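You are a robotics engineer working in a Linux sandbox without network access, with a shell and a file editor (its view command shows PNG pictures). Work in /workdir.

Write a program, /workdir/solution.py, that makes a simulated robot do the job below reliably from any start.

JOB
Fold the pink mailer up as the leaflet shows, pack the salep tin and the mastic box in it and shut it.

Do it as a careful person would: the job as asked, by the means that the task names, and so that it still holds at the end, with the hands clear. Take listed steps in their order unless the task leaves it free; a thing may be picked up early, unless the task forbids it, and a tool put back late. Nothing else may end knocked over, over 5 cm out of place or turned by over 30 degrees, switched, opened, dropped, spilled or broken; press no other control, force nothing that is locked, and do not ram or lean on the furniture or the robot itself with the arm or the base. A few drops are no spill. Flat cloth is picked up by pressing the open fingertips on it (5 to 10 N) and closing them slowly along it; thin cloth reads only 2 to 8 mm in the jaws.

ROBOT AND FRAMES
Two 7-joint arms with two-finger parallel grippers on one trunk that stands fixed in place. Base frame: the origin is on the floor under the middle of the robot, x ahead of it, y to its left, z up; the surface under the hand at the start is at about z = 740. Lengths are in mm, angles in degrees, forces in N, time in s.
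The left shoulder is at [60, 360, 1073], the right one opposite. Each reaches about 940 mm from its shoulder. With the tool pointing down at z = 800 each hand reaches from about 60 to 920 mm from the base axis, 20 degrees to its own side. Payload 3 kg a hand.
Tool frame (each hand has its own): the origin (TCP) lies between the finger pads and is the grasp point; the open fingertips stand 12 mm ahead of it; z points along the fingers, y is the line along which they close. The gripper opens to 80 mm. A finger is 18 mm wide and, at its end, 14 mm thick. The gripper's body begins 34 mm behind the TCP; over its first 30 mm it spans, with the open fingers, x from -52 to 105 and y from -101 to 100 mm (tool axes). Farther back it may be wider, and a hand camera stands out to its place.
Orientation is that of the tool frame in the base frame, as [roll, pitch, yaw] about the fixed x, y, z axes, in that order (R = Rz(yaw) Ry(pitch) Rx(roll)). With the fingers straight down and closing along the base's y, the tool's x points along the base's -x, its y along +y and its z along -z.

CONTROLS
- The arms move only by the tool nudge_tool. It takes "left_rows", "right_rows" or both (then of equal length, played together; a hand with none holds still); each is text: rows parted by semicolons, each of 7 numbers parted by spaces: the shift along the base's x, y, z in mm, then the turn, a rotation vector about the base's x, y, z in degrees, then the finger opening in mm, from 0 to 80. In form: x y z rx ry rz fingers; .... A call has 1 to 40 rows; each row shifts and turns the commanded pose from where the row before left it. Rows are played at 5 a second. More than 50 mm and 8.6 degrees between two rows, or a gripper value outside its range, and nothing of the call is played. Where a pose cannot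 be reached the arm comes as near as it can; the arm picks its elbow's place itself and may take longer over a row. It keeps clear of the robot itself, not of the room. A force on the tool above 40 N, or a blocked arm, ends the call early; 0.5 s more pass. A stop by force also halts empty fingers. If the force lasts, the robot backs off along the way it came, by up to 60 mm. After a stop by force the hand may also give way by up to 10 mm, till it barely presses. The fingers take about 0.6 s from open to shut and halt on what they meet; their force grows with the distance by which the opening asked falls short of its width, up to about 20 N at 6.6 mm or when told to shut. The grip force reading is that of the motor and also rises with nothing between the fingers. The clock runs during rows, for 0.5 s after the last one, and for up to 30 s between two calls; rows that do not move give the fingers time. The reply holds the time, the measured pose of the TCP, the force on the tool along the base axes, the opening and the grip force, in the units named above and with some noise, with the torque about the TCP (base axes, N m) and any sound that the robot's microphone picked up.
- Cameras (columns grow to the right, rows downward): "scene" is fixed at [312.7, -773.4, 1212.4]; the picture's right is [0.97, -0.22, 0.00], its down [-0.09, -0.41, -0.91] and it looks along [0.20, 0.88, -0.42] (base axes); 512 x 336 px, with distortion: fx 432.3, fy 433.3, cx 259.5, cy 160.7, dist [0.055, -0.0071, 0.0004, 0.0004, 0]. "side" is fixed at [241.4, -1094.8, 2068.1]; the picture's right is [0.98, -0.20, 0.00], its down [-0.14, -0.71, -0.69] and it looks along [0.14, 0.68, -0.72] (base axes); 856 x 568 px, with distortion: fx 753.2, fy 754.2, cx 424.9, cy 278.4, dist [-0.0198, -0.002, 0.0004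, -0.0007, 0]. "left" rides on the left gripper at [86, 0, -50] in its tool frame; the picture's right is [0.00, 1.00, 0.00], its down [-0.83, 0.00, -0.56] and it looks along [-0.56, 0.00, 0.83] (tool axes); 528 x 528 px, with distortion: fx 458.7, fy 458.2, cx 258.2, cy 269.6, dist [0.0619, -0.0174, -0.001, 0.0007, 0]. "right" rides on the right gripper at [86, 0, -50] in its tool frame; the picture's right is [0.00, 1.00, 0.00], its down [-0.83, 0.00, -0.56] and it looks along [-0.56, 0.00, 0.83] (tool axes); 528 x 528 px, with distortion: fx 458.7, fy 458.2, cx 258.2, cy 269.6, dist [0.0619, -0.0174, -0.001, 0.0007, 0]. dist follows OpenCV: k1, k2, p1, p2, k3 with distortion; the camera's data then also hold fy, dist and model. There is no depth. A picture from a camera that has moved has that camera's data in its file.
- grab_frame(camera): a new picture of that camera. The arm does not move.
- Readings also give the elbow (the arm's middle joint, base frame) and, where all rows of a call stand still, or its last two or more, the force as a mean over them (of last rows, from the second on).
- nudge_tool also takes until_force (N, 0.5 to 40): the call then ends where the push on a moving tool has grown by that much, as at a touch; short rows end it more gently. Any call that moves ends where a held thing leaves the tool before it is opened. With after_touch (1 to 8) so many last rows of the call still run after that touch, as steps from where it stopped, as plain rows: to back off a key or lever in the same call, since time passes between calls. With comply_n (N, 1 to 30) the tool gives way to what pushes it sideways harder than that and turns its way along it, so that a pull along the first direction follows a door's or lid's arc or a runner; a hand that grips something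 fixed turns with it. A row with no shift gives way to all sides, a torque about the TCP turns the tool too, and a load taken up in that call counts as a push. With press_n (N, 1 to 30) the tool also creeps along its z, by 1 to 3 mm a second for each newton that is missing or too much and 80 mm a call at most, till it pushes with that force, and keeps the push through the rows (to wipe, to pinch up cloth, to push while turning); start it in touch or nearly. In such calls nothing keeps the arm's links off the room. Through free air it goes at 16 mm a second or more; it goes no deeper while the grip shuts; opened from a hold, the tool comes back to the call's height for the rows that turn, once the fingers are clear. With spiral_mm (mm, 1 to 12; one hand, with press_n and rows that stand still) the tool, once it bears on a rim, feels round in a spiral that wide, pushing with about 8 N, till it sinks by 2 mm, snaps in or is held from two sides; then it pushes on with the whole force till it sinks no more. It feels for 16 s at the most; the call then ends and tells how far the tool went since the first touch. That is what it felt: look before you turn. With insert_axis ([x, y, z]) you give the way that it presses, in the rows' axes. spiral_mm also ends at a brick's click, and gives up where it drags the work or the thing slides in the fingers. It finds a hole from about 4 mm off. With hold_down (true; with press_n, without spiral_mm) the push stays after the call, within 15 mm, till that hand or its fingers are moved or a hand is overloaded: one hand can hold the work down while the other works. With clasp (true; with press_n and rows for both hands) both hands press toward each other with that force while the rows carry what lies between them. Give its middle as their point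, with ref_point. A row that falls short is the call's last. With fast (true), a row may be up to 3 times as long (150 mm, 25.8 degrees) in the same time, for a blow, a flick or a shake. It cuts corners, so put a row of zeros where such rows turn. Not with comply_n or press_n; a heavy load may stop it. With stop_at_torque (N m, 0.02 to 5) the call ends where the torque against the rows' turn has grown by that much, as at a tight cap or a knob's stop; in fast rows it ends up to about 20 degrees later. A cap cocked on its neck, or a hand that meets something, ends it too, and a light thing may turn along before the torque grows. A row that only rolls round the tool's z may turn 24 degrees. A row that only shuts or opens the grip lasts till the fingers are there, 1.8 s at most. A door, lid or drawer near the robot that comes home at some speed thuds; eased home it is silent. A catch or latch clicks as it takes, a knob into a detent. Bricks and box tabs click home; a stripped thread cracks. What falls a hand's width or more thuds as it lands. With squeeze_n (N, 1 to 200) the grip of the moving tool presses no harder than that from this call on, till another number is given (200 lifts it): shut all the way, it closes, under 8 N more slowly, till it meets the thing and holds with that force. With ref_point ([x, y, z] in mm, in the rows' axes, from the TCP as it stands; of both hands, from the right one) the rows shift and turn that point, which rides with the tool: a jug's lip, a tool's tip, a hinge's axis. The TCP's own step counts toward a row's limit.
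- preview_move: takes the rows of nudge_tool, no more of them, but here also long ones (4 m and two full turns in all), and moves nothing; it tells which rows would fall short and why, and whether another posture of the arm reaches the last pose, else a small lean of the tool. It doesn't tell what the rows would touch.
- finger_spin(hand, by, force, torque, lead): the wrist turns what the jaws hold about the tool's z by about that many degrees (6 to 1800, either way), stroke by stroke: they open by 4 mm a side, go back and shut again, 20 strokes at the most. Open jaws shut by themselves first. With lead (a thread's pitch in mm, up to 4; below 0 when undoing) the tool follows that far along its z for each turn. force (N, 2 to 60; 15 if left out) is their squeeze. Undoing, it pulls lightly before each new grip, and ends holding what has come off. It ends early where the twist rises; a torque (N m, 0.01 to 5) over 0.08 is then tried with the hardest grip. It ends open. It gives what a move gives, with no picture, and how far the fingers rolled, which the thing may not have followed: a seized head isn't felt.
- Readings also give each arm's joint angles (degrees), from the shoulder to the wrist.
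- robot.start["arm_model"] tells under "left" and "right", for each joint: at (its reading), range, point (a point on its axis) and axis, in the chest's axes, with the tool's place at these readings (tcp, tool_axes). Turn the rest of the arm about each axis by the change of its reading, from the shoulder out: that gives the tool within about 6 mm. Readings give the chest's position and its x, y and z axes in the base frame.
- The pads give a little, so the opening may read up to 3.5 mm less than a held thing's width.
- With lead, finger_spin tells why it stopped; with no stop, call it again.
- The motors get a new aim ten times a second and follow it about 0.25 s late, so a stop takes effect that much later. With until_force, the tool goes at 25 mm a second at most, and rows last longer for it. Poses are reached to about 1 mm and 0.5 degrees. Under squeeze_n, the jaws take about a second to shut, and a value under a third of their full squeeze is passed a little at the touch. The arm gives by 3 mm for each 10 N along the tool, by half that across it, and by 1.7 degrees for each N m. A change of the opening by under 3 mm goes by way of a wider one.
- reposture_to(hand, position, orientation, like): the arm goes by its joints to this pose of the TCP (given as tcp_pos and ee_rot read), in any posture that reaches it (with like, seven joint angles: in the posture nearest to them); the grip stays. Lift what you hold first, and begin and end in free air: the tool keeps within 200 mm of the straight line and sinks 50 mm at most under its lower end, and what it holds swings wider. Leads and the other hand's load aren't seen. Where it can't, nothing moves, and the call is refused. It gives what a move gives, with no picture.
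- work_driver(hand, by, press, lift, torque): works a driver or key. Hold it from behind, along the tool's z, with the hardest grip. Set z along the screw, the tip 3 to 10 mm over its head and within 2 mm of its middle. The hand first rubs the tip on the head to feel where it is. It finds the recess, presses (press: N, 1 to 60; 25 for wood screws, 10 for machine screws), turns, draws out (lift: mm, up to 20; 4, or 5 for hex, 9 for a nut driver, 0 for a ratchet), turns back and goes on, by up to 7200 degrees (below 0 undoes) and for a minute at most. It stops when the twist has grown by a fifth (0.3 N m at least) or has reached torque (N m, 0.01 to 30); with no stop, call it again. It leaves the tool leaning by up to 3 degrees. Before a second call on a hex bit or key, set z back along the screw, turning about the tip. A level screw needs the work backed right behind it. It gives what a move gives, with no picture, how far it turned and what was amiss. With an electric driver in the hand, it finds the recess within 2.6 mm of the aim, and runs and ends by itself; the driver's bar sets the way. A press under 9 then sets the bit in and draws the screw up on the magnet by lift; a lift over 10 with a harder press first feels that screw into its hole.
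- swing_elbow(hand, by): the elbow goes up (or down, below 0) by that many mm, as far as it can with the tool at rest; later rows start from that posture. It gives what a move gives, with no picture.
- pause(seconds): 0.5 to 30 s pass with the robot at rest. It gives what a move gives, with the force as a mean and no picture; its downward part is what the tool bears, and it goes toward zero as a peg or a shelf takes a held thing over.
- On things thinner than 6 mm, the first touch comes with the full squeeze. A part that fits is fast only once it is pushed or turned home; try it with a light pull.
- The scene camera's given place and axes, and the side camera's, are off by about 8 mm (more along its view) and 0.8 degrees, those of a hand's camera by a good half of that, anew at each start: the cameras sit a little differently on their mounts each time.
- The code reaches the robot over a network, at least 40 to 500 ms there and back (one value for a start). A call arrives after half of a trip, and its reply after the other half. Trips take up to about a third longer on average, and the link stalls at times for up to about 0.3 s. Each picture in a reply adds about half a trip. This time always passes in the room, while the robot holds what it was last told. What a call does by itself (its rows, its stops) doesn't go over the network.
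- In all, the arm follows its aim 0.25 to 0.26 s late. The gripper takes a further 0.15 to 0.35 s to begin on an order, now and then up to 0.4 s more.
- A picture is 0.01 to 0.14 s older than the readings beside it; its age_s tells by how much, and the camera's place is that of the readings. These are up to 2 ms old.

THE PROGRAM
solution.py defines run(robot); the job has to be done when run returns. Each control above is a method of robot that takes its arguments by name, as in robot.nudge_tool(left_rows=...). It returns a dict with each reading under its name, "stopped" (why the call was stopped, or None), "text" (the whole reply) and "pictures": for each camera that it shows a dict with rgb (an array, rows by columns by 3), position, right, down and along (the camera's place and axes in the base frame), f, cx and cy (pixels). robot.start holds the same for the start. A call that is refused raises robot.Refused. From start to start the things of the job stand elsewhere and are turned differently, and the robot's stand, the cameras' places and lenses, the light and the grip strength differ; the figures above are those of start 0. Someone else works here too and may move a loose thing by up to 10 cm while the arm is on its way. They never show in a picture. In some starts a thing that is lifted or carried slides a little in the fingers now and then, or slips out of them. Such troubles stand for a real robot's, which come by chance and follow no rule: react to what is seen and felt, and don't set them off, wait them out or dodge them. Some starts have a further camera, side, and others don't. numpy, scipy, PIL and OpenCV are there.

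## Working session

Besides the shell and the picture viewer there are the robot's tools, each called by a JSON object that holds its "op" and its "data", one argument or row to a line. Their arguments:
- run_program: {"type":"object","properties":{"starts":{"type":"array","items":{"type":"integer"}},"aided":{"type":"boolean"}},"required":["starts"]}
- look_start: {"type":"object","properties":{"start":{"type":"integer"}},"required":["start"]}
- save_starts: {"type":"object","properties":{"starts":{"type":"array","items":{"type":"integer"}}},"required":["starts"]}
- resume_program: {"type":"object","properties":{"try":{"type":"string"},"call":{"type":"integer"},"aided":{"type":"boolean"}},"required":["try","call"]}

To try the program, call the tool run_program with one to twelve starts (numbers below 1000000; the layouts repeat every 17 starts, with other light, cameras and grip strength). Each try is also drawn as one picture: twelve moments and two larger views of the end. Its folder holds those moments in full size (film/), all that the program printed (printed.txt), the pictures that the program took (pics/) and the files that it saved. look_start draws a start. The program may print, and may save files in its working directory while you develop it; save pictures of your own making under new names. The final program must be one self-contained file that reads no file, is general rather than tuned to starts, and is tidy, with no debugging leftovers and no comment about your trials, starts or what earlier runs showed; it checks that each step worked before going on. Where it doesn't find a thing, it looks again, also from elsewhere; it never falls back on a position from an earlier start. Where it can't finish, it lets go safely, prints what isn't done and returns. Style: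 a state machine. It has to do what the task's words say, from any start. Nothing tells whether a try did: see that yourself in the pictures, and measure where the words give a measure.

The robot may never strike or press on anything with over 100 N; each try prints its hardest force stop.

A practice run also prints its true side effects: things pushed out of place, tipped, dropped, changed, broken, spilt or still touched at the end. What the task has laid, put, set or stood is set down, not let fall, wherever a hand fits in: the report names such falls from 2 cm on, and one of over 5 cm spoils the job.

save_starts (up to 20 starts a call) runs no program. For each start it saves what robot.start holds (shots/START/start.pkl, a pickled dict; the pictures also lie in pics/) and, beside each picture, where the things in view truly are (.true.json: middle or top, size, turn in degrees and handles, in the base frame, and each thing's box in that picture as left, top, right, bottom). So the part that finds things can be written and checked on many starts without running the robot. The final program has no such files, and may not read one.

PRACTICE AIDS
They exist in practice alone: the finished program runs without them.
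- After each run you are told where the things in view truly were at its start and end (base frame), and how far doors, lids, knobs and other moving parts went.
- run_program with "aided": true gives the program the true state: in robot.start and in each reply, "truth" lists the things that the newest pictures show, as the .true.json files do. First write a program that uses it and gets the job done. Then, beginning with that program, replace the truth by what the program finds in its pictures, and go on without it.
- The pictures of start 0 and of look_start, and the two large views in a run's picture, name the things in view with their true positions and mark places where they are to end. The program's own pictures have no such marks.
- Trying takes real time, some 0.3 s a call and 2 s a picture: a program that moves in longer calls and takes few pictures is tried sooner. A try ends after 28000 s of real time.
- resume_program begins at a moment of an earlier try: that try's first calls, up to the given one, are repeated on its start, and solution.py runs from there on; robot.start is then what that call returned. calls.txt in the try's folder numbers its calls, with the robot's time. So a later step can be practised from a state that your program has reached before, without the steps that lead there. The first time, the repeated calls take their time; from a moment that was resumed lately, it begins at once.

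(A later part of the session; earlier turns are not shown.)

```bash
cd /workdir && ls && wc -l solution.py && cmp solution.py old/solution_061.py && echo same; ls runs | tail -15
```

```text
__pycache__
a.sh
b.sh
d.sh
dd.sh
dev
dry.py
dry2.py
gaps.py
l.sh
log.txt
m.py
mm.py
old
pics
runs
s.sh
shots
sl.py
solution.py
src
st.sh
start0
t1.py
t10.py
t2.py
t3.py
t4.py
t5.py
t6.py
t7.py
t8.py
t9.py
v.sh
1607 solution.py
same
059_start107
059_start108
059_start109
059_start110
059_start111
059_start112
059_start113
060_start108
060_start110
060_start114
060_start115
060_start116
060_start117
060_start122
060_start124
```

```bash
cd /workdir && cat src/d_job.py
```

```text
# ---------------------------------------------------------------------------------------------- the job

LOOKOUTS = ((540, 260, 0), (540, 400, 22), (680, 240, 10), (420, 240, 10), (680, 420, 22), (420, 420, 22))
Load = namedtuple('Load', 'side item grasp')


def rim(crease, radius, angle, y=0.0):
    """A point on the underside of a flap that has come up by angle about its crease in the table's plane."""
    return (crease + radius * cos(angle) + SKIN * sin(angle), y, SKIN + radius * sin(angle) - SKIN * cos(angle))


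class Job:
    """The steps. Each ends with a look at its result, and raises Setback if something goes wrong on the way.

    The lead hand is the one on the lid's side of the blank once that lies across the robot. Steps that are done on
    both sides of the mailer take which: 1 for the side of the lead hand, -1 for the other.
    """

    def __init__(self, robot):
        self.arms = Arms(robot)
        self.eyes = Eyes()
        self.mailer = make_mailer()
        self.tin, self.mastic = make_item('salep tin', 'teal', 95, 56, 3), make_item('mastic box', 'yellow', 80, 50)
        self.lead = None
        self.flat_place = None
        self.load = None
        self.packed = set()

    @property
    def box(self):
        return self.mailer.frame

    @property
    def across(self):
        """The mailer's frame, turned so that x runs towards the front wall and the lid, one for each hand."""
        return self.box.turned(90 * self.lead)

    @property
    def lid_is_up(self):
        return self.angle('back') > 45

    def angle(self, *hinges):
        return sum(self.mailer.angles[hinge] for hinge in hinges)

    # ------------------------------------------------------------------ looking

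    def view(self, side):
        hands = {hand: self.arms.measured(hand).opened(self.arms.opening(hand)) for hand in NAME}
        return self.eyes.view(side, self.arms.picture(side), hands)

    def views_from(self, poses):
        self.arms.go({side: [pose.opened(80)] for side, pose in poses.items()}, wait=2)
        return [self.view(side) for side in poses]

    def sees(self, thing, poses):
        views = self.views_from(poses)
        return self.eyes.follow(thing, views) or self.eyes.find(thing, views)

    def seek(self, *things):
        """Looks over the table from one place after another until the things are found."""
        missing = list(things)
        for x, y, lean in LOOKOUTS:
            views = self.views_from({side: Pose(vec(x, -y * side, TABLE + 330), -90 * side, lean) for side in NAME})
            missing = [thing for thing in missing if not self.eyes.find(thing, views)]
            if not missing:
                return
        raise Setback(f'the {missing[0].name} is nowhere to be seen')

    def vantage(self, side, ahead, height, az=-90.0, lean=0.0):
        x, y, _ = self.box.point(0, 10 if self.lid_is_up else 80)
        return Frame(x, y, -90).pose(side, (170, ahead, height), az + 90, lean)

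    def look(self, sides=None):
        """Measures the mailer anew with the hands that are free, and from other places if that fails."""
        arms = self.arms
        sides = sides or [side for side in NAME if side not in arms.holding]
        arms.go({side: arms.way_home(side) for side in sides})
        wings_in = self.angle(('wing', LEFT), ('wing', RIGHT)) > 130
        best = (50, 300, -90, -8) if wings_in else (0, 270 if self.lid_is_up else 230)
        for place in (best, (-60, 290), (0, 330)):
            if self.sees(self.mailer, {side: self.vantage(side, *place) for side in sides}):
                return
        raise Setback('the mailer cannot be made out')

    def trace(self, side, item):
        """Looks for an item that has left the hand: in the mailer, and then on the table."""
        item.floor, seen = CARD, False
        if self.lid_is_up:
            self.arms.settle(-side)
            seen = any(self.sees(item, {side: self.box.pose(side, (x, 13, 280), -90, 15)}) for x in (0, 60))
            self.arms.settle(side)
        if not seen:
            self.seek(item)
        if self.lid_is_up and self.is_inside(item):
            self.packed.add(item)
        self.load = None

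    # ------------------------------------------------------------------ after a setback

    def put_back(self, side, grasp):
        x, y, _ = self.box.local(self.arms.aim[side].p)
        if self.lid_is_up and side * x < 200:
            way = ((side * x, y, 95), (side * x, -27, 95), (215, -30, 95), (215, -30, 36))
            self.arms.go({side: [self.over_floor(side, *at) for at in way]}, step=30)
        self.arms.go({side: [grasp.up(18)]}, step=30)
        self.set_down(side, grasp)

    def retreat(self):
        """Puts back what is being carried and takes both hands away from their work to their resting places."""
        arms = self.arms
        holders, arms.holding = arms.holding, {}
        if self.load and self.has(self.load.side, self.load.item):
            self.put_back(self.load.side, self.load.grasp)
        for side in sorted(NAME, key=lambda hand: hand in holders):
            if side not in holders:
                wider = np.clip(arms.opening(side) + 18, 30, 80)
                arms.move({side: [arms.aim[side].opened(wider)]}, wait=3, squeeze_n=200)
            at = arms.aim[side].up(4)
            arms.move({side: [at, at.drawn_back(15), at.drawn_back(50).up(20)]}, step=15)
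            arms.settle(side)

    def recover(self):
        self.retreat()
        if self.mailer.frame:
            self.look()
        if self.load:
            self.trace(self.load.side, self.load.item)

    # ------------------------------------------------------------------ making room

    def survey(self):
        self.seek(self.mailer, self.tin, self.mastic)
        self.lead = RIGHT if cos(self.box.yaw) < 0 else LEFT
        self.flat_place = Frame(float(np.clip(self.box.x, 530, 600)), 50 * self.lead, 90 + 90 * self.lead)

    def obstacles(self):
        return [item for item in (self.tin, self.mastic) if self.in_the_way(item.frame.x, item.frame.y)]

    def in_the_way(self, x, y):
        """Whether an item at this place would lie where the blank is turned or the hands work."""
        frames = [self.box.towards(self.flat_place, k) for k in np.linspace(0, 1, 11)]
        corners = np.array([frame.point(*c)[:2] for frame in frames for c in self.mailer.flat_corners])
        return np.hypot(x - self.flat_place.x, y) < 370 or np.linalg.norm(corners - (x, y), axis=1).min() < 65

    def pick(self, item, az_wanted):
        """Takes an item from the table. Gives the hand and the pose in which it was gripped."""
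        arms, side = self.arms, item.side

        def above(z):
            az = min((item.frame.yaw, item.frame.yaw + 180), key=lambda a: abs(wrap(a + az_wanted * side)))
            return Pose(item.frame.point(0, 0, z) + max(0, z - 70) / 2 * vec(cos(az), sin(az), 0), az, grip=80)

        arms.go({-side: arms.way_home(-side)})
        height = 170
        for _ in range(8):
            before = item.frame.point(0, 0)
            if not self.sees(item, {side: above(height)}):
                if height > 70:
                    self.seek(item)
                    arms.settle(-side)
                height = 170
            elif self.lid_is_up and abs(self.box.local(item.frame.point(0, 0))[0]) < 195:
                self.draw_away(side, item)
                height = 170
            elif height > 70 or np.linalg.norm(item.frame.point(0, 0) - before) > 8:
                height = 70
            else:
                break
        else:
            raise Setback(f'the {item.name} does not stay in view')
        grasp = above(GRIP_HEIGHT).opened(0)
        arms.go({side: [above(36)]})
        require(not arms.move({side: [grasp.opened(80)]}, step=5, until_force=8),
                f'a finger came down on the {item.name}')
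        self.load = Load(side, item, grasp)
        arms.grip(side, 0, wait=4)
        require(self.has(side, item), f'the fingers missed the {item.name}')
        return side, grasp

    def draw_away(self, side, item):
        """Slides an item under a fingertip from beside the mailer to where the hand has room to take it."""
        arms = self.arms
        x, y, _ = self.box.local(item.frame.point(0, 0))
        require(not self.is_inside(item), f'the {item.name} cannot be reached')
        top = self.box.pose(side, (side * x, y, ITEM_HEIGHT), -90, 0, -15, 0, ref=(0, -FINGER, TIP))
        out = self.box.along(side * 230 - x, 0)
        arms.go({side: [top.up(80).moved(out), top.up(50), top.up(15)]}, step=30)
        arms.move({side: [top.up(2)]}, step=4, until_force=5)
        arms.move({side: [arms.aim[side]]}, wait=5, press_n=4, insert_axis=DOWN)
        arms.go({side: [arms.aim[side].moved(out)]}, step=4, press_n=4, insert_axis=DOWN)
        arms.go({side: [arms.aim[side].up(z) for z in (4, 25, 110)]})
        item.frame = Frame(*(item.frame.point(0, 0) + out)[:2], item.frame.yaw)

    def has(self, side, item):
        return abs(self.arms.opening(side) - item.width + 1.5) < 4

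    def carry(self, side, item, way, **options):
        self.arms.go({side: way}, **options)
        require(self.has(side, item), f'the {item.name} slipped out of the fingers')

    def set_down(self, side, pose):
        """Lowers what the hand holds until it stands on the table at pose, and lets go."""
        arms = self.arms
        arms.go({side: [pose.up(12)]}, step=30)
        arms.move({side: [pose.up(0.5)]}, step=4, wait=1, until_force=4)
        arms.grip(side, 80, wait=3)
        arms.go({side: [arms.aim[side].up(120)]})

    def clear(self):
        """Moves the two items to the sides if they lie in the way."""
        for item in self.obstacles():
            side, grasp = self.pick(item, 90)
            x = self.flat_place.x
            y = next(y for y in -side * np.arange(380, 800, 20) if not self.in_the_way(x, y))
            spot = Pose(vec(x, y, grasp.p[2]), 0 if cos(grasp.az) > 0 else 180, grip=0)
            self.carry(side, item, [grasp.up(18), spot.up(18)], step=30, wait=1)
            self.set_down(side, spot)
            item.frame, self.load = Frame(x, y, spot.az), None
            self.arms.settle(side)

    def lies_across(self):
        goal, box = self.flat_place, self.box
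        return abs(wrap(goal.yaw - box.yaw)) < 10 and abs(goal.x - box.x) < 25 and abs(goal.y - box.y) < 40

    def turn(self):
        """Slides the blank under two fingertips until it lies across the robot."""
        self.look()
        for _ in range(3):
            if not self.lies_across():
                self.slide(self.box, self.flat_place)
                self.look()

    def slide(self, start, goal):
        arms = self.arms
        spot = max(product((-112, 112), (-55, 55)), key=lambda p: min(frame.along(*p)[1] for frame in (start, goal)))

        def at(k, side):
            frame = start.towards(goal, k)
            out = -side * frame.along(*spot)
            return Pose(frame.point(0, 0, CARD + TIP) + out, heading(*out[:2]), grip=0)

        arms.go({side: [at(0, side).up(120)] for side in NAME})
        arms.go({side: [at(0, side).up(z) for z in (15, 6, 2)] for side in NAME}, step=25, wait=2)
        arms.move({side: [arms.aim[side]] for side in NAME}, wait=5, press_n=5, insert_axis=DOWN)
        length = max(sum(np.linalg.norm(at(k + 0.1, side).p - at(k, side).p) for k in np.arange(0, 1.1, 0.1))
                     for side in NAME)
        arms.go({side: [at(k, side).up(arms.aim[side].p[2] - at(k, side).p[2])
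                        for k in sweep(0, 1.12, int(length / 3) + 1)] for side in NAME},
                press_n=5, insert_axis=DOWN)
        arms.go({side: [arms.aim[side].up(z) for z in (4, 25, 110)] for side in NAME})
        self.mailer.frame = goal

    def calibrate(self):
        """Finds how the cameras sit on the hands, from views of the flat blank from several directions."""
        views = []
        for place in ((-70, 230, -165, 0), (0, 170, -90, 15), (70, 230, -20, 0), (0, 230, -90, 0)):
            views += self.views_from({side: self.vantage(side, *place) for side in NAME})
        self.eyes.calibrate(self.mailer, views)

    # ------------------------------------------------------------------ front and back

    def pry(self, side, pose_at, radius, force, inward):
        """With a finger on the table beside the card's edge, presses against that edge.

        Gives how far from the expected place the edge was felt, and how far the arm gives under the force.
        """
        arms = self.arms
        arms.go({side: [arms.aim[side].moved(4.5 * inward)]}, step=2, wait=3)
        arms.bear(side, force * inward + vec(0, 0, -0.5), tries=7)
        require(-arms.force(side) @ inward > 0.6 * force, 'the finger found no edge')
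        error = (arms.measured(side).p - pose_at(0, radius).p) @ inward
        give = (arms.aim[side].p - arms.measured(side).p) @ inward
        return inward * (min(error, 0) + max(error - 1, 0)), give

    def lift_flap(self, side, hinge, crease, radius):
        """Brings a flap of the flat blank up by its edge, far enough for a finger to get under it."""
        arms = self.arms
        for force in (8.5, 9.5, 10.5):
            if self.angle(hinge) > 16:
                return
            frame = self.across
            inward = frame.along(-side, 0)

            def edge(a, r):
                return frame.pose(side, rim(crease, r, a, 24), 90, 0, np.interp(a, (16, 52), (-1, 18)), 0,
                                  ref=(0, -FINGER, TIP))

            beside = edge(0, radius + 5)
            hold = frame.pose(-side, (88 - crease, 8, 0), 0, -27, grip=80, ref=OUTER_EDGE)
            self.mailer.expect({hinge: 24})
            for hand in NAME:
                arms.settle(hand)
            arms.go({side: [beside.up(110)]})
            arms.go({-side: [hold.up(110)]})
            arms.go({side: [beside.up(25)], -side: [hold.up(25)]}, wait=1)
            arms.touch(side, beside)
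            arms.hold(-side, hold, 18, -3.5 * inward)
            error, give = self.pry(side, edge, radius, force, inward)
            arms.go({side: [edge(a, radius - np.interp(a, (40, 60), (give, 10))).moved(error)
                            for a in sweep(0, 60, 15)]}, wait=1)
            arms.go({side: [edge(50, radius - 6), edge(40, radius + 2), edge(40, radius + 22)]}, step=15)
            arms.go({-side: [hold.up(4), hold.up(30)]}, step=15)
            arms.holding.clear()
            self.look()
        require(self.angle(hinge) > 16, f'the {hinge} does not come up')

    def crease_wall(self, side, frame, target):
        """Presses the wall under the fingertips down to the target angle, so that it springs back to upright."""
        arms, inward = self.arms, frame.along(-side, 0)
        for _ in range(14):
            pose, force = arms.measured(side), arms.force(side)
            x, _, z = frame.local(pose.p + pose.R.apply(INNER_EDGE))
            u, w = side * x - HALF_Y, z - SKIN
< truncated lines 314-576 >
                arms.move({side: [astride(z)]}, wait=4)
                if arms.force(side)[2] > 20:
                    break
            if arms.clicks > clicks or not slack:
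                break
            for grip in (0, slack, 0):
                arms.move({side: [astride(31, grip)]}, wait=5)
        arms.move({side: [arms.aim[side].opened(70)]}, wait=3, squeeze_n=200)
        arms.go({side: [astride(50).opened(70), astride(110).opened(70)]})

    def fold_side(self, which):
        side = which * self.lead
        self.get_ready(side, ELBOW_IN)
        self.mailer.expect({('outer', side): 90, ('top', side): 90, ('inner', side): 90},
                           {('front ear', side): 90, ('back ear', side): 90, 'front': 86, 'back': 85})
        self.roll_in(side)
        self.latch(side)
        self.look()

    def lid_hinge(self):
        """Where the lid's crease lies, as y and z in the mailer's frame."""
        return vec(HALF_Y, SKIN) + polar(BACK, self.angle('back'))

    def fold_wing(self, which):
        """Sweeps a wing of the upright lid forward and pinches it against the lid."""
        arms, side = self.arms, which * self.lead
        self.get_ready(side, ELBOW_UP, y=-25, force=21)
        box, out = self.box, self.box.along(45 * side, 0)
        lid_y = self.lid_hinge()[0] + 46 * cos(self.angle('back', 'lid'))

        def wing(a):
            r, corner = np.interp(a, (0, 40, 70, 100), (38, 44, 44, 31)), np.interp(a, (70, 100), (FINGER, 0))
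            z = np.interp(a, (0, 35, 100), (102, 108, 112))
            at = (WING_X + r * cos(a) + SKIN * sin(a), lid_y - r * sin(a) + SKIN * cos(a), z)
            return box.pose(side, at, 0, -66, grip=36, ref=(-9, 18 + corner, TIP))

        gap = CARD + 30 * sin(156)
        pinch = box.pose(side, (WING_X + 30 * cos(156), lid_y + SKIN - gap / 2, 112), 0, -66, grip=36, ref=INNER_EDGE)
        self.mailer.expect({('wing', side): 89, 'back': 89, 'lid': 0})
        arms.go({side: [wing(-14).moved(2 * out).up(60), wing(-14).moved(out), wing(-14)]}, step=35)
        require(not arms.move({side: [wing(a) for a in sweep(-14, 125, 21)]}, step=8, wait=1, until_force=13),
                'the wing does not give')
        arms.go({side: [pinch]}, step=5, wait=1)
        arms.grip(side, gap, wait=28)
        arms.grip(side, 36)
        arms.go({side: [wing(a) for a in (125, 110, 95, 80)] + [wing(80).moved(out)]}, step=12)
        arms.let_go(-side)
        self.look()

    def fold_tuck(self):
        """Takes the tuck flap from above and bends it forward against the lid."""
        arms, side = self.arms, -self.lead
        self.get_ready(side, ELBOW_OUT)
        box, hinge, upright = self.box, self.lid_hinge(), self.angle('back', 'lid')

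        def pinch(lid, flap, grip=0):
            y, z = hinge + polar(LID, lid) + polar(TUCK - 8, flap)
            return box.pose(side, (0, y, z), 0, 0, flap - 90, grip)

        flap = upright + self.angle('tuck')
        ready = pinch(upright, flap, 50)
        self.mailer.expect({'back': 84, 'lid': -17, 'tuck': 50})
        arms.go({side: [ready.drawn_back(45).moved(box.along(150 * side, 0)), ready.drawn_back(45)]})
        arms.go({side: [ready]}, step=15, wait=1)
        arms.grip(side, 0, wait=3)
        require(arms.opening(side) > 1.5, 'the fingers missed the tuck flap')
        arms.go({side: [pinch(upright + k * (40 - upright), flap + k * (148 - flap)) for k in sweep(0, 1, 14)]},
                step=15, wait=1)
        arms.wait(5)
        arms.go({side: [pinch(40 + 28 * k, 148 - 28 * k) for k in sweep(0, 1, 5)]}, step=15, wait=1)
        arms.grip(side, 50)
        at = arms.aim[side]
        arms.go({side: [at.drawn_back(45), replace(at, tilt=0).up(70).moved(box.along(150 * side, -20))]})
        arms.let_go(-side)
        arms.settle(side)
        self.look()

    # ------------------------------------------------------------------ packing and shutting

    def is_inside(self, item):
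        x, y, _ = self.box.local(item.frame.point(0, 0))
        return abs(x) < HALF_X and abs(y) < HALF_Y

    def over_floor(self, side, x, y, z):
        return self.box.pose(side, (x, y, z), -90)

    def stow(self, side, item, grasp, x, height):
        """Carries the item in over the side wall, in front of the wing, and sets it down across the floor."""
        arms, at = self.arms, partial(self.over_floor, side)
        self.carry(side, item, [grasp.up(18), at(215, -30, 36)], step=30, wait=1)
        self.look([-side])
        self.carry(side, item, [at(215, -30, 95), at(x, -25, 95), at(x, 2, 85)], step=30, wait=1)
        item.frame, item.floor = Frame(*arms.aim[side].p[:2], arms.aim[side].az), 85 - GRIP_HEIGHT
        self.eyes.follow(item, [self.view(side)])
        y = 4.5 - self.box.local(item.frame.point(0, 0))[1] + self.box.local(arms.measured(side).p)[1]
        item.floor = CARD
        arms.move({side: [at(x, y, 85), at(x, y, height)]}, step=6, wait=1, until_force=8)
        require(arms.measured(side).p[2] < TABLE + 45, f'the {item.name} does not go in')
        arms.grip(side, item.width + 6, wait=4)
        arms.go({side: [at(x, y, 48)]}, step=8)
        item.frame = Frame(*at(x, 4, 0).p[:2], arms.aim[side].az)

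    def leave(self, side, item):
        self.arms.go({side: [self.over_floor(side, *at) for at in ((0, 0, 60), (0, -30, 100), (220, -30, 130))]})
        self.look()
        self.trace(side, item)

    def pack_tin(self):
        """Sets the tin down in the mailer and pushes it on towards the side wall, to make room for the mastic box."""
        side, grasp = self.pick(self.tin, 150)
        self.stow(side, self.tin, grasp, 17, 30)
        for way, step in ((((-29, 48), (-29, 29.5)), 10), (((-6, 29.5), (-10, 29.5)), 4)):
            self.arms.go({side: [self.over_floor(side, x, 3, z).opened(0) for x, z in way]}, step=step, wait=2)
        self.tin.frame = Frame(*self.box.point(35 * side, 4)[:2], self.tin.frame.yaw)
        self.leave(side, self.tin)

    def pack_mastic(self):
        side, grasp = self.pick(self.mastic, 150)
        tin_x = side * self.box.local(self.tin.frame.point(0, 0))[0]
        self.stow(side, self.mastic, grasp, 21 if tin_x < 0 else -21, 33.5)
        self.leave(side, self.mastic)

    def lid_hangs(self):
        """Whether the lid has come to rest half shut, with the tuck flap outside."""
        return 114 < self.angle('back', 'lid') < 152

    def reopen_lid(self):
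        """Gets under the tuck flap from the side and swings a hanging lid back up."""
        arms, side = self.arms, self.lead
        if not self.lid_hangs():
            return
        self.get_ready(side, ELBOW_UP)
        box, hinge, start, tuck = self.box, self.lid_hinge(), self.angle('back', 'lid'), self.angle('tuck')

        def under(lid, x=60):
            flap = lid + tuck
            y, z = hinge + polar(LID, lid) + polar(28, flap) + polar(17, flap + 90)
            return box.pose(side, (x, y, z), 0, -66, grip=0, ref=(0, 0, TIP))

        self.mailer.expect({'back': 84, 'lid': -12, 'tuck': tuck})
        arms.go({side: [under(start + 4, 170).up(60), under(start + 4, 125)]})
        arms.go({side: [under(start + 4)]}, step=15)
        arms.go({side: [under(lid) for lid in sweep(start, 33, 20)]}, step=15, wait=25)
        arms.go({side: [under(lid) for lid in sweep(33, 85, 8)] + [under(85, 130)]}, step=15)
        arms.let_go(-side)
        self.look()

    def on_lid(self, lid, from_end, tilt, grip):
        """The lead hand with its rear fingertip on the lid, from_end before the tuck flap's crease."""
        y, z = vec(HALF_Y - 1, BACK + SKIN) + polar(LID - from_end, lid) + polar(SKIN, lid - 90)
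        return self.box.pose(self.lead, (0, y, z), 0, 0, tilt, grip, ref=(0, -grip / 2, TIP))

    def steer_lid(self):
        """Pushes the lid over with the rear finger while the front finger bends the tuck flap and steers it in."""
        arms, side, box, push = self.arms, self.lead, self.box, self.on_lid

        def cradle(lid, tuck, on_tuck, grip):
            """What puts the front fingertip on the tuck flap, on_tuck from its crease."""
            under = on_tuck * sin(tuck) - SKIN * cos(tuck) + SKIN
            behind = np.sqrt(grip ** 2 - under ** 2)
            from_end = behind - on_tuck * cos(tuck) - SKIN * sin(tuck)
            return lid, from_end, lid - 180 + heading(behind, under), grip

        def through(*marks, steps):
            return [np.array([np.interp(k, range(len(marks)), column) for column in zip(*marks)])
                    for k in sweep(0, len(marks) - 1, steps)]

        def advance(way):
            arms.go({side: way}, step=4, wait=1)
            if arms.opening(side) > way[-1].grip + 3:
                arms.wait(1.5)
            require(np.linalg.norm(arms.force(side)) < 17 and arms.opening(side) < way[-1].grip + 8,
                    'the tuck flap jams')

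        lid, tuck = self.angle('back', 'lid'), self.angle('tuck')
        start = heading(*self.lid_hinge() + polar(LID, lid) - (HALF_Y - 1, BACK + SKIN)) - 12
        ready = push(start, 10, -28, 80)
        arms.go({side: [ready.up(70).moved(box.along(120 * side, -40)), ready.up(60).moved(box.along(0, 5)), ready]},
                step=25, wait=1)
        marks = (start, 10, -28), (max(90, start + 15), 22, -28), (140, 36, -26)
        way = [push(*mark, 80) for mark in through(*marks, steps=20)]
        require(not arms.move({side: way}, step=8, wait=1, until_force=12), 'the lid does not come down')
        for mark in through((140, tuck - 6, 39, 76), (143, 114, 36, 50), steps=7):
            advance([push(*cradle(*mark))])
        for marks in pairwise(((143, 114, 36), (151, 116, 35), (159, 114, 26), (166, 106, 15))):
            advance([push(*cradle(*mark, 50)) for mark in through(*marks, steps=5)])
        for marks in pairwise((cradle(166, 106, 15, 50)[:3], (170, 43, 2), (174, 40, -12), (174, 28, -20))):
            advance([push(*mark, 50) for mark in through(*marks, steps=5)])

    def shut_lid(self):
        arms, side = self.arms, self.lead
        self.get_ready(side, ELBOW_UP, y=10)
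        self.mailer.expect({'back': 90, 'lid': 91, 'tuck': 88})
        if self.angle('back', 'lid') < 152:
            self.steer_lid()
        else:
            arms.go({side: [self.on_lid(150, 28, -20, 50).up(z) for z in (60, 0)]})
        for lid in range(174, 192, 2):
            arms.go({side: [self.on_lid(lid, 28, -15, 50)]}, step=4, wait=3)
            if arms.force(side)[2] > (9 if lid > 177 else 6):
                break
        arms.wait(8)
        arms.go({side: [arms.aim[side].up(8), arms.aim[side].up(25)]}, step=3, wait=3)
        arms.go({side: [arms.aim[side].up(60)]})
        arms.let_go(-side)
        arms.wait(8)
        self.look()


# ---------------------------------------------------------------------------------------------- state machine

@dataclass(frozen=True)
class State:
    task: str
    action: Callable
    achieved: Callable
    then: str
    after_setback: str = None
    tries: int = 3


def folded(least, *hinges):
    """The check that each of these creases stays folded by more than least; ('wing', 1) is on the lead hand's side."""
    def achieved(job):
        return all(job.angle(h if isinstance(h, str) else (h[0], h[1] * job.lead)) > least for h in hinges)
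    return achieved


STATES = {
    'survey': State('find the blank and the two items', Job.survey, lambda job: job.lead, 'clear'),
    'clear': State('move the items out of the way', Job.clear, lambda job: not job.obstacles(), 'turn', tries=6),
    'turn': State('turn the blank into place', Job.turn, Job.lies_across, 'calibrate'),
    'calibrate': State('calibrate the hand cameras', Job.calibrate, lambda job: job.eyes.calibrated, 'front'),
    'front': State('fold the front wall up', Job.fold_front, folded(78, 'front'), 'handle', tries=4),
    'handle': State('bend the tuck flap up', Job.bend_tuck, folded(48, 'tuck'), 'back', tries=4),
    'back': State('fold the back wall up', Job.raise_back, folded(50, 'back'), 'crease'),
    'crease': State('crease the back wall', Job.crease_back, folded(82, 'back'), 'first ears'),
    'first ears': State('turn the first ears in', partial(Job.fold_ears, which=1),
                        folded(60, ('back ear', 1), ('front ear', 1)), 'second ears'),
    'second ears': State('turn the other ears in', partial(Job.fold_ears, which=-1),
                         folded(60, ('back ear', -1), ('front ear', -1)), 'first side'),
    'first side': State('fold the first side wall', partial(Job.fold_side, which=-1),
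                        folded(82, ('outer', -1)), 'second side', tries=4),
    'second side': State('fold the other side wall', partial(Job.fold_side, which=1),
                         folded(82, ('outer', 1)), 'first wing', tries=4),
    'first wing': State('fold the first wing', partial(Job.fold_wing, which=1),
                        folded(84, ('wing', 1)), 'second wing', tries=5),
    'second wing': State('fold the other wing', partial(Job.fold_wing, which=-1),
                         folded(84, ('wing', -1)), 'tuck', tries=5),
    'tuck': State('fold the tuck flap', Job.fold_tuck, folded(35, 'tuck'), 'tin'),
    'tin': State('pack the salep tin', Job.pack_tin, lambda job: job.tin in job.packed, 'mastic', tries=5),
    'mastic': State('pack the mastic box', Job.pack_mastic, lambda job: job.mastic in job.packed, 'shut', tries=5),
    'shut': State('shut the lid', Job.shut_lid, lambda job: job.angle('back', 'lid') > 170, 'done',
                  after_setback='reopen', tries=6),
    'reopen': State('open the lid for another try', Job.reopen_lid, lambda job: not job.lid_hangs(), 'first wing'),
}


def work(job, refused, state='survey'):
    """Runs the states. One that is entered anew after a setback is passed over if its aim is seen to be achieved."""
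    setbacks, visited = Counter(), set()
    shaken = False
    while state != 'done':
        step = STATES[state]
        try:
            if shaken:
                job.recover()
                shaken = False
            if not (state in visited and step.achieved(job)):
                visited.add(state)
                step.action(job)
                require(step.achieved(job), 'the look afterwards does not show it done')
            state = step.then
        except (Setback, refused) as why:
            print(f'Could not {step.task}: {why}.')
            setbacks[state] += 1
            if setbacks[state] >= step.tries:
                break
            state, shaken = step.after_setback or state, True
    with suppress(Setback, refused):
        job.retreat()
    left = []
    while state != 'done':
        if not (state in visited and STATES[state].achieved(job)):
            left.append(STATES[state].task)
        state = STATES[state].then
    print(f'Not done: {"; ".join(left)}.' if left else 'The mailer is folded, packed and shut.')


def run(robot):
    work(Job(robot), robot.Refused)
```

{"op": "run_program", "data": {
  "starts": [216,217,218,219,220,221,222,223,224,225,226,227],
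  "aided": false
}}

```text
start 216: the program ran to its end; ended at 990 s after 480 calls; force stops 1, the hardest at 40 N; side effects: none; picture: runs/061_start216/film.png
truly, at the start (base frame, mm): pink mailer middle [462.0, -149.0, 741.0], turned -94.0 degrees; salep tin middle [428.0, 313.0, 748.0], turned -166.0 degrees; pink mailer inside top [466.0, -149.0, 743.0], turned -94.0 degrees; mastic box middle [364.0, -468.0, 748.0], turned -57.0 degrees; pink mailer left inner wall middle [474.0, 33.0, 741.0], turned to 0.0 degrees (shut 90.0, open 0.0); pink mailer left wall top middle [472.0, 1.0, 741.0], turned to 0.0 degrees (shut 90.0, open 0.0); pink mailer left outer wall middle [470.0, -31.0, 741.0], turned to -0.0 degrees (shut 90.0, open 0.0); pink mailer left back ear middle [554.0, -45.0, 741.0], turned to 0.0 degrees (shut 90.0, open 0.0); pink mailer left front ear middle [386.0, -33.0, 741.0], turned to -0.0 degrees (shut 90.0, open 0.0); pink mailer right inner wall middle [450.0, -330.0, 741.0], turned to 0.0 degrees (shut 90.0, open 0.0); pink mailer left lid wing middle [639.0, -62.0, 741.0], turned to 0.0 degrees (shut 90.0, open 0.0); pink mailer right wall top middle [452.0, -298.0, 741.0], turned to 0.0 degrees (shut 90.0, open 0.0); pink mailer back wall middle [548.0, -154.0, 741.0], turned to -0.0 degrees (shut 90.0, open 0.0); pink mailer front wall middle [377.0, -143.0, 741.0], turned to 0.0 degrees (shut 90.0, open 0.0); pink mailer right back ear middle [539.0, -264.0, 741.0], turned to 0.0 degrees (shut 90.0, open 0.0); pink mailer right outer wall middle [454.0, -266.0, 741.0], turned to -0.0 degrees (shut 90.0, open 0.0)
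truly, at the end (base frame, mm): pink mailer middle [498.0, -63.0, 741.0], turned -91.0 degrees; salep tin middle [502.0, -26.0, 751.0], turned 179.0 degrees; pink mailer inside top [502.0, -63.0, 743.0], turned -91.0 degrees; mastic box middle [498.0, -83.0, 751.0], turned -1.0 degrees; pink mailer right wall top middle [496.0, -148.0, 800.0], turned to 88.9 degrees (shut 90.0, open 0.0); pink mailer right outer wall middle [496.0, -151.0, 771.0], turned to 89.5 degrees (shut 90.0, open 0.0); pink mailer right back ear middle [527.0, -148.0, 769.0], turned to 89.5 degrees (shut 90.0, open 0.0); pink mailer right inner wall middle [496.0, -144.0, 771.0], turned to 90.4 degrees (shut 90.0, open 0.0); pink mailer right lid wing middle [497.0, -139.0, 776.0], turned to 92.3 degrees (shut 90.0, open 0.0); pink mailer right front ear middle [463.0, -147.0, 771.0], turned to 89.5 degrees (shut 90.0, open 0.0); pink mailer lid middle [498.0, -63.0, 797.0], turned to 91.1 degrees (shut 90.0, open 0.0); pink mailer back wall middle [554.0, -64.0, 771.0], turned to 91.3 degrees (shut 90.0, open 0.0); pink mailer tuck flap middle [444.0, -62.0, 769.0], turned to 88.4 degrees (shut 90.0, open 0.0); pink mailer front wall middle [440.0, -62.0, 770.0], turned to 86.2 degrees (shut 90.0, open 0.0); pink mailer left wall top middle [499.0, 23.0, 800.0], turned to 88.7 degrees (shut 90.0, open 0.0); pink mailer left outer wall middle [500.0, 26.0, 771.0], turned to 89.5 degrees (shut 90.0, open 0.0)
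truly, parts that move: pink mailer left inner wall turns from 90 (shut) to 0 (open) degrees: 0 at the start, 0 to 111.5 on the way, 90.6 at the end; pink mailer left wall top turns from 90 (shut) to 0 (open) degrees: 0 at the start, -0.3 to 98.2 on the way, 88.7 at the end; pink mailer left outer wall turns from 90 (shut) to 0 (open) degrees: -0 at the start, -0 to 90.4 on the way, 89.5 at the end; pink mailer left back ear turns from 90 (shut) to 0 (open) degrees: 0 at the start, -28.3 to 140.8 on the way, 89.5 at the end; pink mailer left front ear turns from 90 (shut) to 0 (open) degrees: -0 at the start, -24.3 to 146.4 on the way, 89.5 at the end; pink mailer right inner wall turns from 90 (shut) to 0 (open) degrees: 0 at the start, -0.3 to 111.1 on the way, 90.4 at the end; pink mailer left lid wing turns from 90 (shut) to 0 (open) degrees: 0 at the start, 0 to 157.5 on the way, 92.3 at the end; pink mailer right wall top turns from 90 (shut) to 0 (open) degrees: 0 at the start, -0.6 to 98.5 on the way, 88.9 at the end
The mailer is folded, packed and shut.

start 217: the program ran to its end; ended at 1023 s after 475 calls; force stops 0; side effects: none; picture: runs/061_start217/film.png
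truly, at the start (base frame, mm): pink mailer middle [570.0, 213.0, 741.0], turned -97.0 degrees; salep tin middle [495.0, 503.0, 748.0], turned -112.0 degrees; pink mailer inside top [574.0, 212.0, 743.0], turned -97.0 degrees; mastic box middle [473.0, -193.0, 748.0], turned -170.0 degrees; pink mailer right inner wall middle [548.0, 33.0, 741.0], turned to 0.0 degrees (shut 90.0, open 0.0); pink mailer right wall top middle [552.0, 64.0, 741.0], turned to 0.0 degrees (shut 90.0, open 0.0); pink mailer right outer wall middle [556.0, 96.0, 741.0], turned to -0.0 degrees (shut 90.0, open 0.0); pink mailer right back ear middle [640.0, 94.0, 741.0], turned to 0.0 degrees (shut 90.0, open 0.0); pink mailer right front ear middle [473.0, 114.0, 741.0], turned to -0.0 degrees (shut 90.0, open 0.0); pink mailer left inner wall middle [592.0, 393.0, 741.0], turned to 0.0 degrees (shut 90.0, open 0.0); pink mailer right lid wing middle [727.0, 95.0, 741.0], turned to 0.0 degrees (shut 90.0, open 0.0); pink mailer left wall top middle [588.0, 362.0, 741.0], turned to 0.0 degrees (shut 90.0, open 0.0); pink mailer left front ear middle [500.0, 332.0, 741.0], turned to -0.0 degrees (shut 90.0, open 0.0); pink mailer left outer wall middle [584.0, 330.0, 741.0], turned to -0.0 degrees (shut 90.0, open 0.0); pink mailer back wall middle [655.0, 203.0, 741.0], turned to -0.0 degrees (shut 90.0, open 0.0); pink mailer front wall middle [485.0, 223.0, 741.0], turned to 0.0 degrees (shut 90.0, open 0.0)
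truly, at the end (base frame, mm): pink mailer middle [507.0, -60.0, 741.0], turned -93.0 degrees; salep tin middle [512.0, -28.0, 751.0], turned -4.0 degrees; pink mailer inside top [511.0, -60.0, 743.0], turned -93.0 degrees; mastic box middle [509.0, -83.0, 751.0], turned 176.0 degrees; pink mailer right wall top middle [502.0, -145.0, 800.0], turned to 86.7 degrees (shut 90.0, open 0.0); pink mailer right back ear middle [533.0, -147.0, 769.0], turned to 89.5 degrees (shut 90.0, open 0.0); pink mailer right outer wall middle [502.0, -149.0, 771.0], turned to 89.5 degrees (shut 90.0, open 0.0); pink mailer right inner wall middle [502.0, -141.0, 771.0], turned to 92.6 degrees (shut 90.0, open 0.0); pink mailer right lid wing middle [503.0, -136.0, 776.0], turned to 91.8 degrees (shut 90.0, open 0.0); pink mailer right front ear middle [468.0, -143.0, 771.0], turned to 89.5 degrees (shut 90.0, open 0.0); pink mailer lid middle [507.0, -60.0, 797.0], turned to 91.1 degrees (shut 90.0, open 0.0); pink mailer back wall middle [563.0, -64.0, 771.0], turned to 91.3 degrees (shut 90.0, open 0.0); pink mailer tuck flap middle [453.0, -57.0, 769.0], turned to 88.4 degrees (shut 90.0, open 0.0); pink mailer front wall middle [449.0, -57.0, 770.0], turned to 86.3 degrees (shut 90.0, open 0.0); pink mailer left wall top middle [512.0, 25.0, 800.0], turned to 80.4 degrees (shut 90.0, open 0.0); pink mailer left outer wall middle [512.0, 28.0, 771.0], turned to 89.6 degrees (shut 90.0, open 0.0)
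truly, parts that move: pink mailer right inner wall turns from 90 (shut) to 0 (open) degrees: 0 at the start, -0.3 to 116.3 on the way, 92.6 at the end; pink mailer right wall top turns from 90 (shut) to 0 (open) degrees: 0 at the start, -0.6 to 97.5 on the way, 86.7 at the end; pink mailer right outer wall turns from 90 (shut) to 0 (open) degrees: -0 at the start, -0 to 90.4 on the way, 89.5 at the end; pink mailer right back ear turns from 90 (shut) to 0 (open) degrees: 0 at the start, -28.7 to 141.5 on the way, 89.5 at the end; pink mailer right front ear turns from 90 (shut) to 0 (open) degrees: -0 at the start, -29.1 to 143.1 on the way, 89.5 at the end; pink mailer left inner wall turns from 90 (shut) to 0 (open) degrees: 0 at the start, -1.4 to 116.5 on the way, 98.8 at the end; pink mailer right lid wing turns from 90 (shut) to 0 (open) degrees: 0 at the start, 0 to 156.6 on the way, 91.8 at the end; pink mailer left wall top turns from 90 (shut) to 0 (open) degrees: 0 at the start, -1.6 to 97.7 on the way, 80.4 at the end
The mailer is folded, packed and shut.

start 218: the program ran to its end; ended at 1017 s after 509 calls; force stops 0; side effects: none; picture: runs/061_start218/film.png
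truly, at the start (base frame, mm): pink mailer middle [600.0, -2.0, 741.0], turned 30.0 degrees; salep tin middle [677.0, 290.0, 748.0], turned 65.0 degrees; pink mailer inside top [598.0, 1.0, 743.0], turned 30.0 degrees; mastic box middle [685.0, -333.0, 748.0], turned 76.0 degrees; pink mailer left front ear middle [547.0, -130.0, 741.0], turned to -0.0 degrees (shut 90.0, open 0.0); pink mailer tuck flap middle [474.0, 214.0, 741.0], turned to -0.0 degrees (shut 90.0, open 0.0); pink mailer lid middle [515.0, 144.0, 741.0], turned to -0.0 degrees (shut 90.0, open 0.0); pink mailer left inner wall middle [442.0, -93.0, 741.0], turned to -0.0 degrees (shut 90.0, open 0.0); pink mailer left wall top middle [470.0, -77.0, 741.0], turned to -0.0 degrees (shut 90.0, open 0.0); pink mailer right lid wing middle [599.0, 194.0, 741.0], turned to 0.0 degrees (shut 90.0, open 0.0); pink mailer left lid wing middle [429.0, 96.0, 741.0], turned to 0.0 degrees (shut 90.0, open 0.0); pink mailer left outer wall middle [498.0, -61.0, 741.0], turned to -0.0 degrees (shut 90.0, open 0.0); pink mailer back wall middle [557.0, 72.0, 741.0], turned to -0.0 degrees (shut 90.0, open 0.0); pink mailer right back ear middle [652.0, 126.0, 741.0], turned to 0.0 degrees (shut 90.0, open 0.0); pink mailer left back ear middle [462.0, 15.0, 741.0], turned to 0.0 degrees (shut 90.0, open 0.0); pink mailer front wall middle [642.0, -76.0, 741.0], turned to 0.0 degrees (shut 90.0, open 0.0)
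truly, at the end (base frame, mm): pink mailer middle [528.0, 60.0, 741.0], turned -89.0 degrees; salep tin middle [530.0, 95.0, 751.0], turned 2.0 degrees; pink mailer inside top [532.0, 60.0, 743.0], turned -89.0 degrees; pink mailer left wall top middle [525.0, 145.0, 800.0], turned to 86.3 degrees (shut 90.0, open 0.0); pink mailer left outer wall middle [525.0, 149.0, 771.0], turned to 89.5 degrees (shut 90.0, open 0.0); pink mailer left back ear middle [556.0, 146.0, 769.0], turned to 89.5 degrees (shut 90.0, open 0.0); pink mailer left inner wall middle [526.0, 141.0, 771.0], turned to 92.9 degrees (shut 90.0, open 0.0); pink mailer left lid wing middle [526.0, 136.0, 776.0], turned to 91.7 degrees (shut 90.0, open 0.0); pink mailer left front ear middle [492.0, 144.0, 770.0], turned to 89.5 degrees (shut 90.0, open 0.0); pink mailer lid middle [528.0, 60.0, 797.0], turned to 91.1 degrees (shut 90.0, open 0.0); pink mailer back wall middle [583.0, 61.0, 771.0], turned to 91.3 degrees (shut 90.0, open 0.0); pink mailer tuck flap middle [474.0, 59.0, 769.0], turned to 88.4 degrees (shut 90.0, open 0.0); pink mailer front wall middle [470.0, 59.0, 770.0], turned to 86.9 degrees (shut 90.0, open 0.0); pink mailer right wall top middle [530.0, -25.0, 800.0], turned to 86.8 degrees (shut 90.0, open 0.0); pink mailer right outer wall middle [530.0, -28.0, 771.0], turned to 89.5 degrees (shut 90.0, open 0.0); pink mailer right front ear middle [497.0, -26.0, 770.0], turned to 89.5 degrees (shut 90.0, open 0.0)
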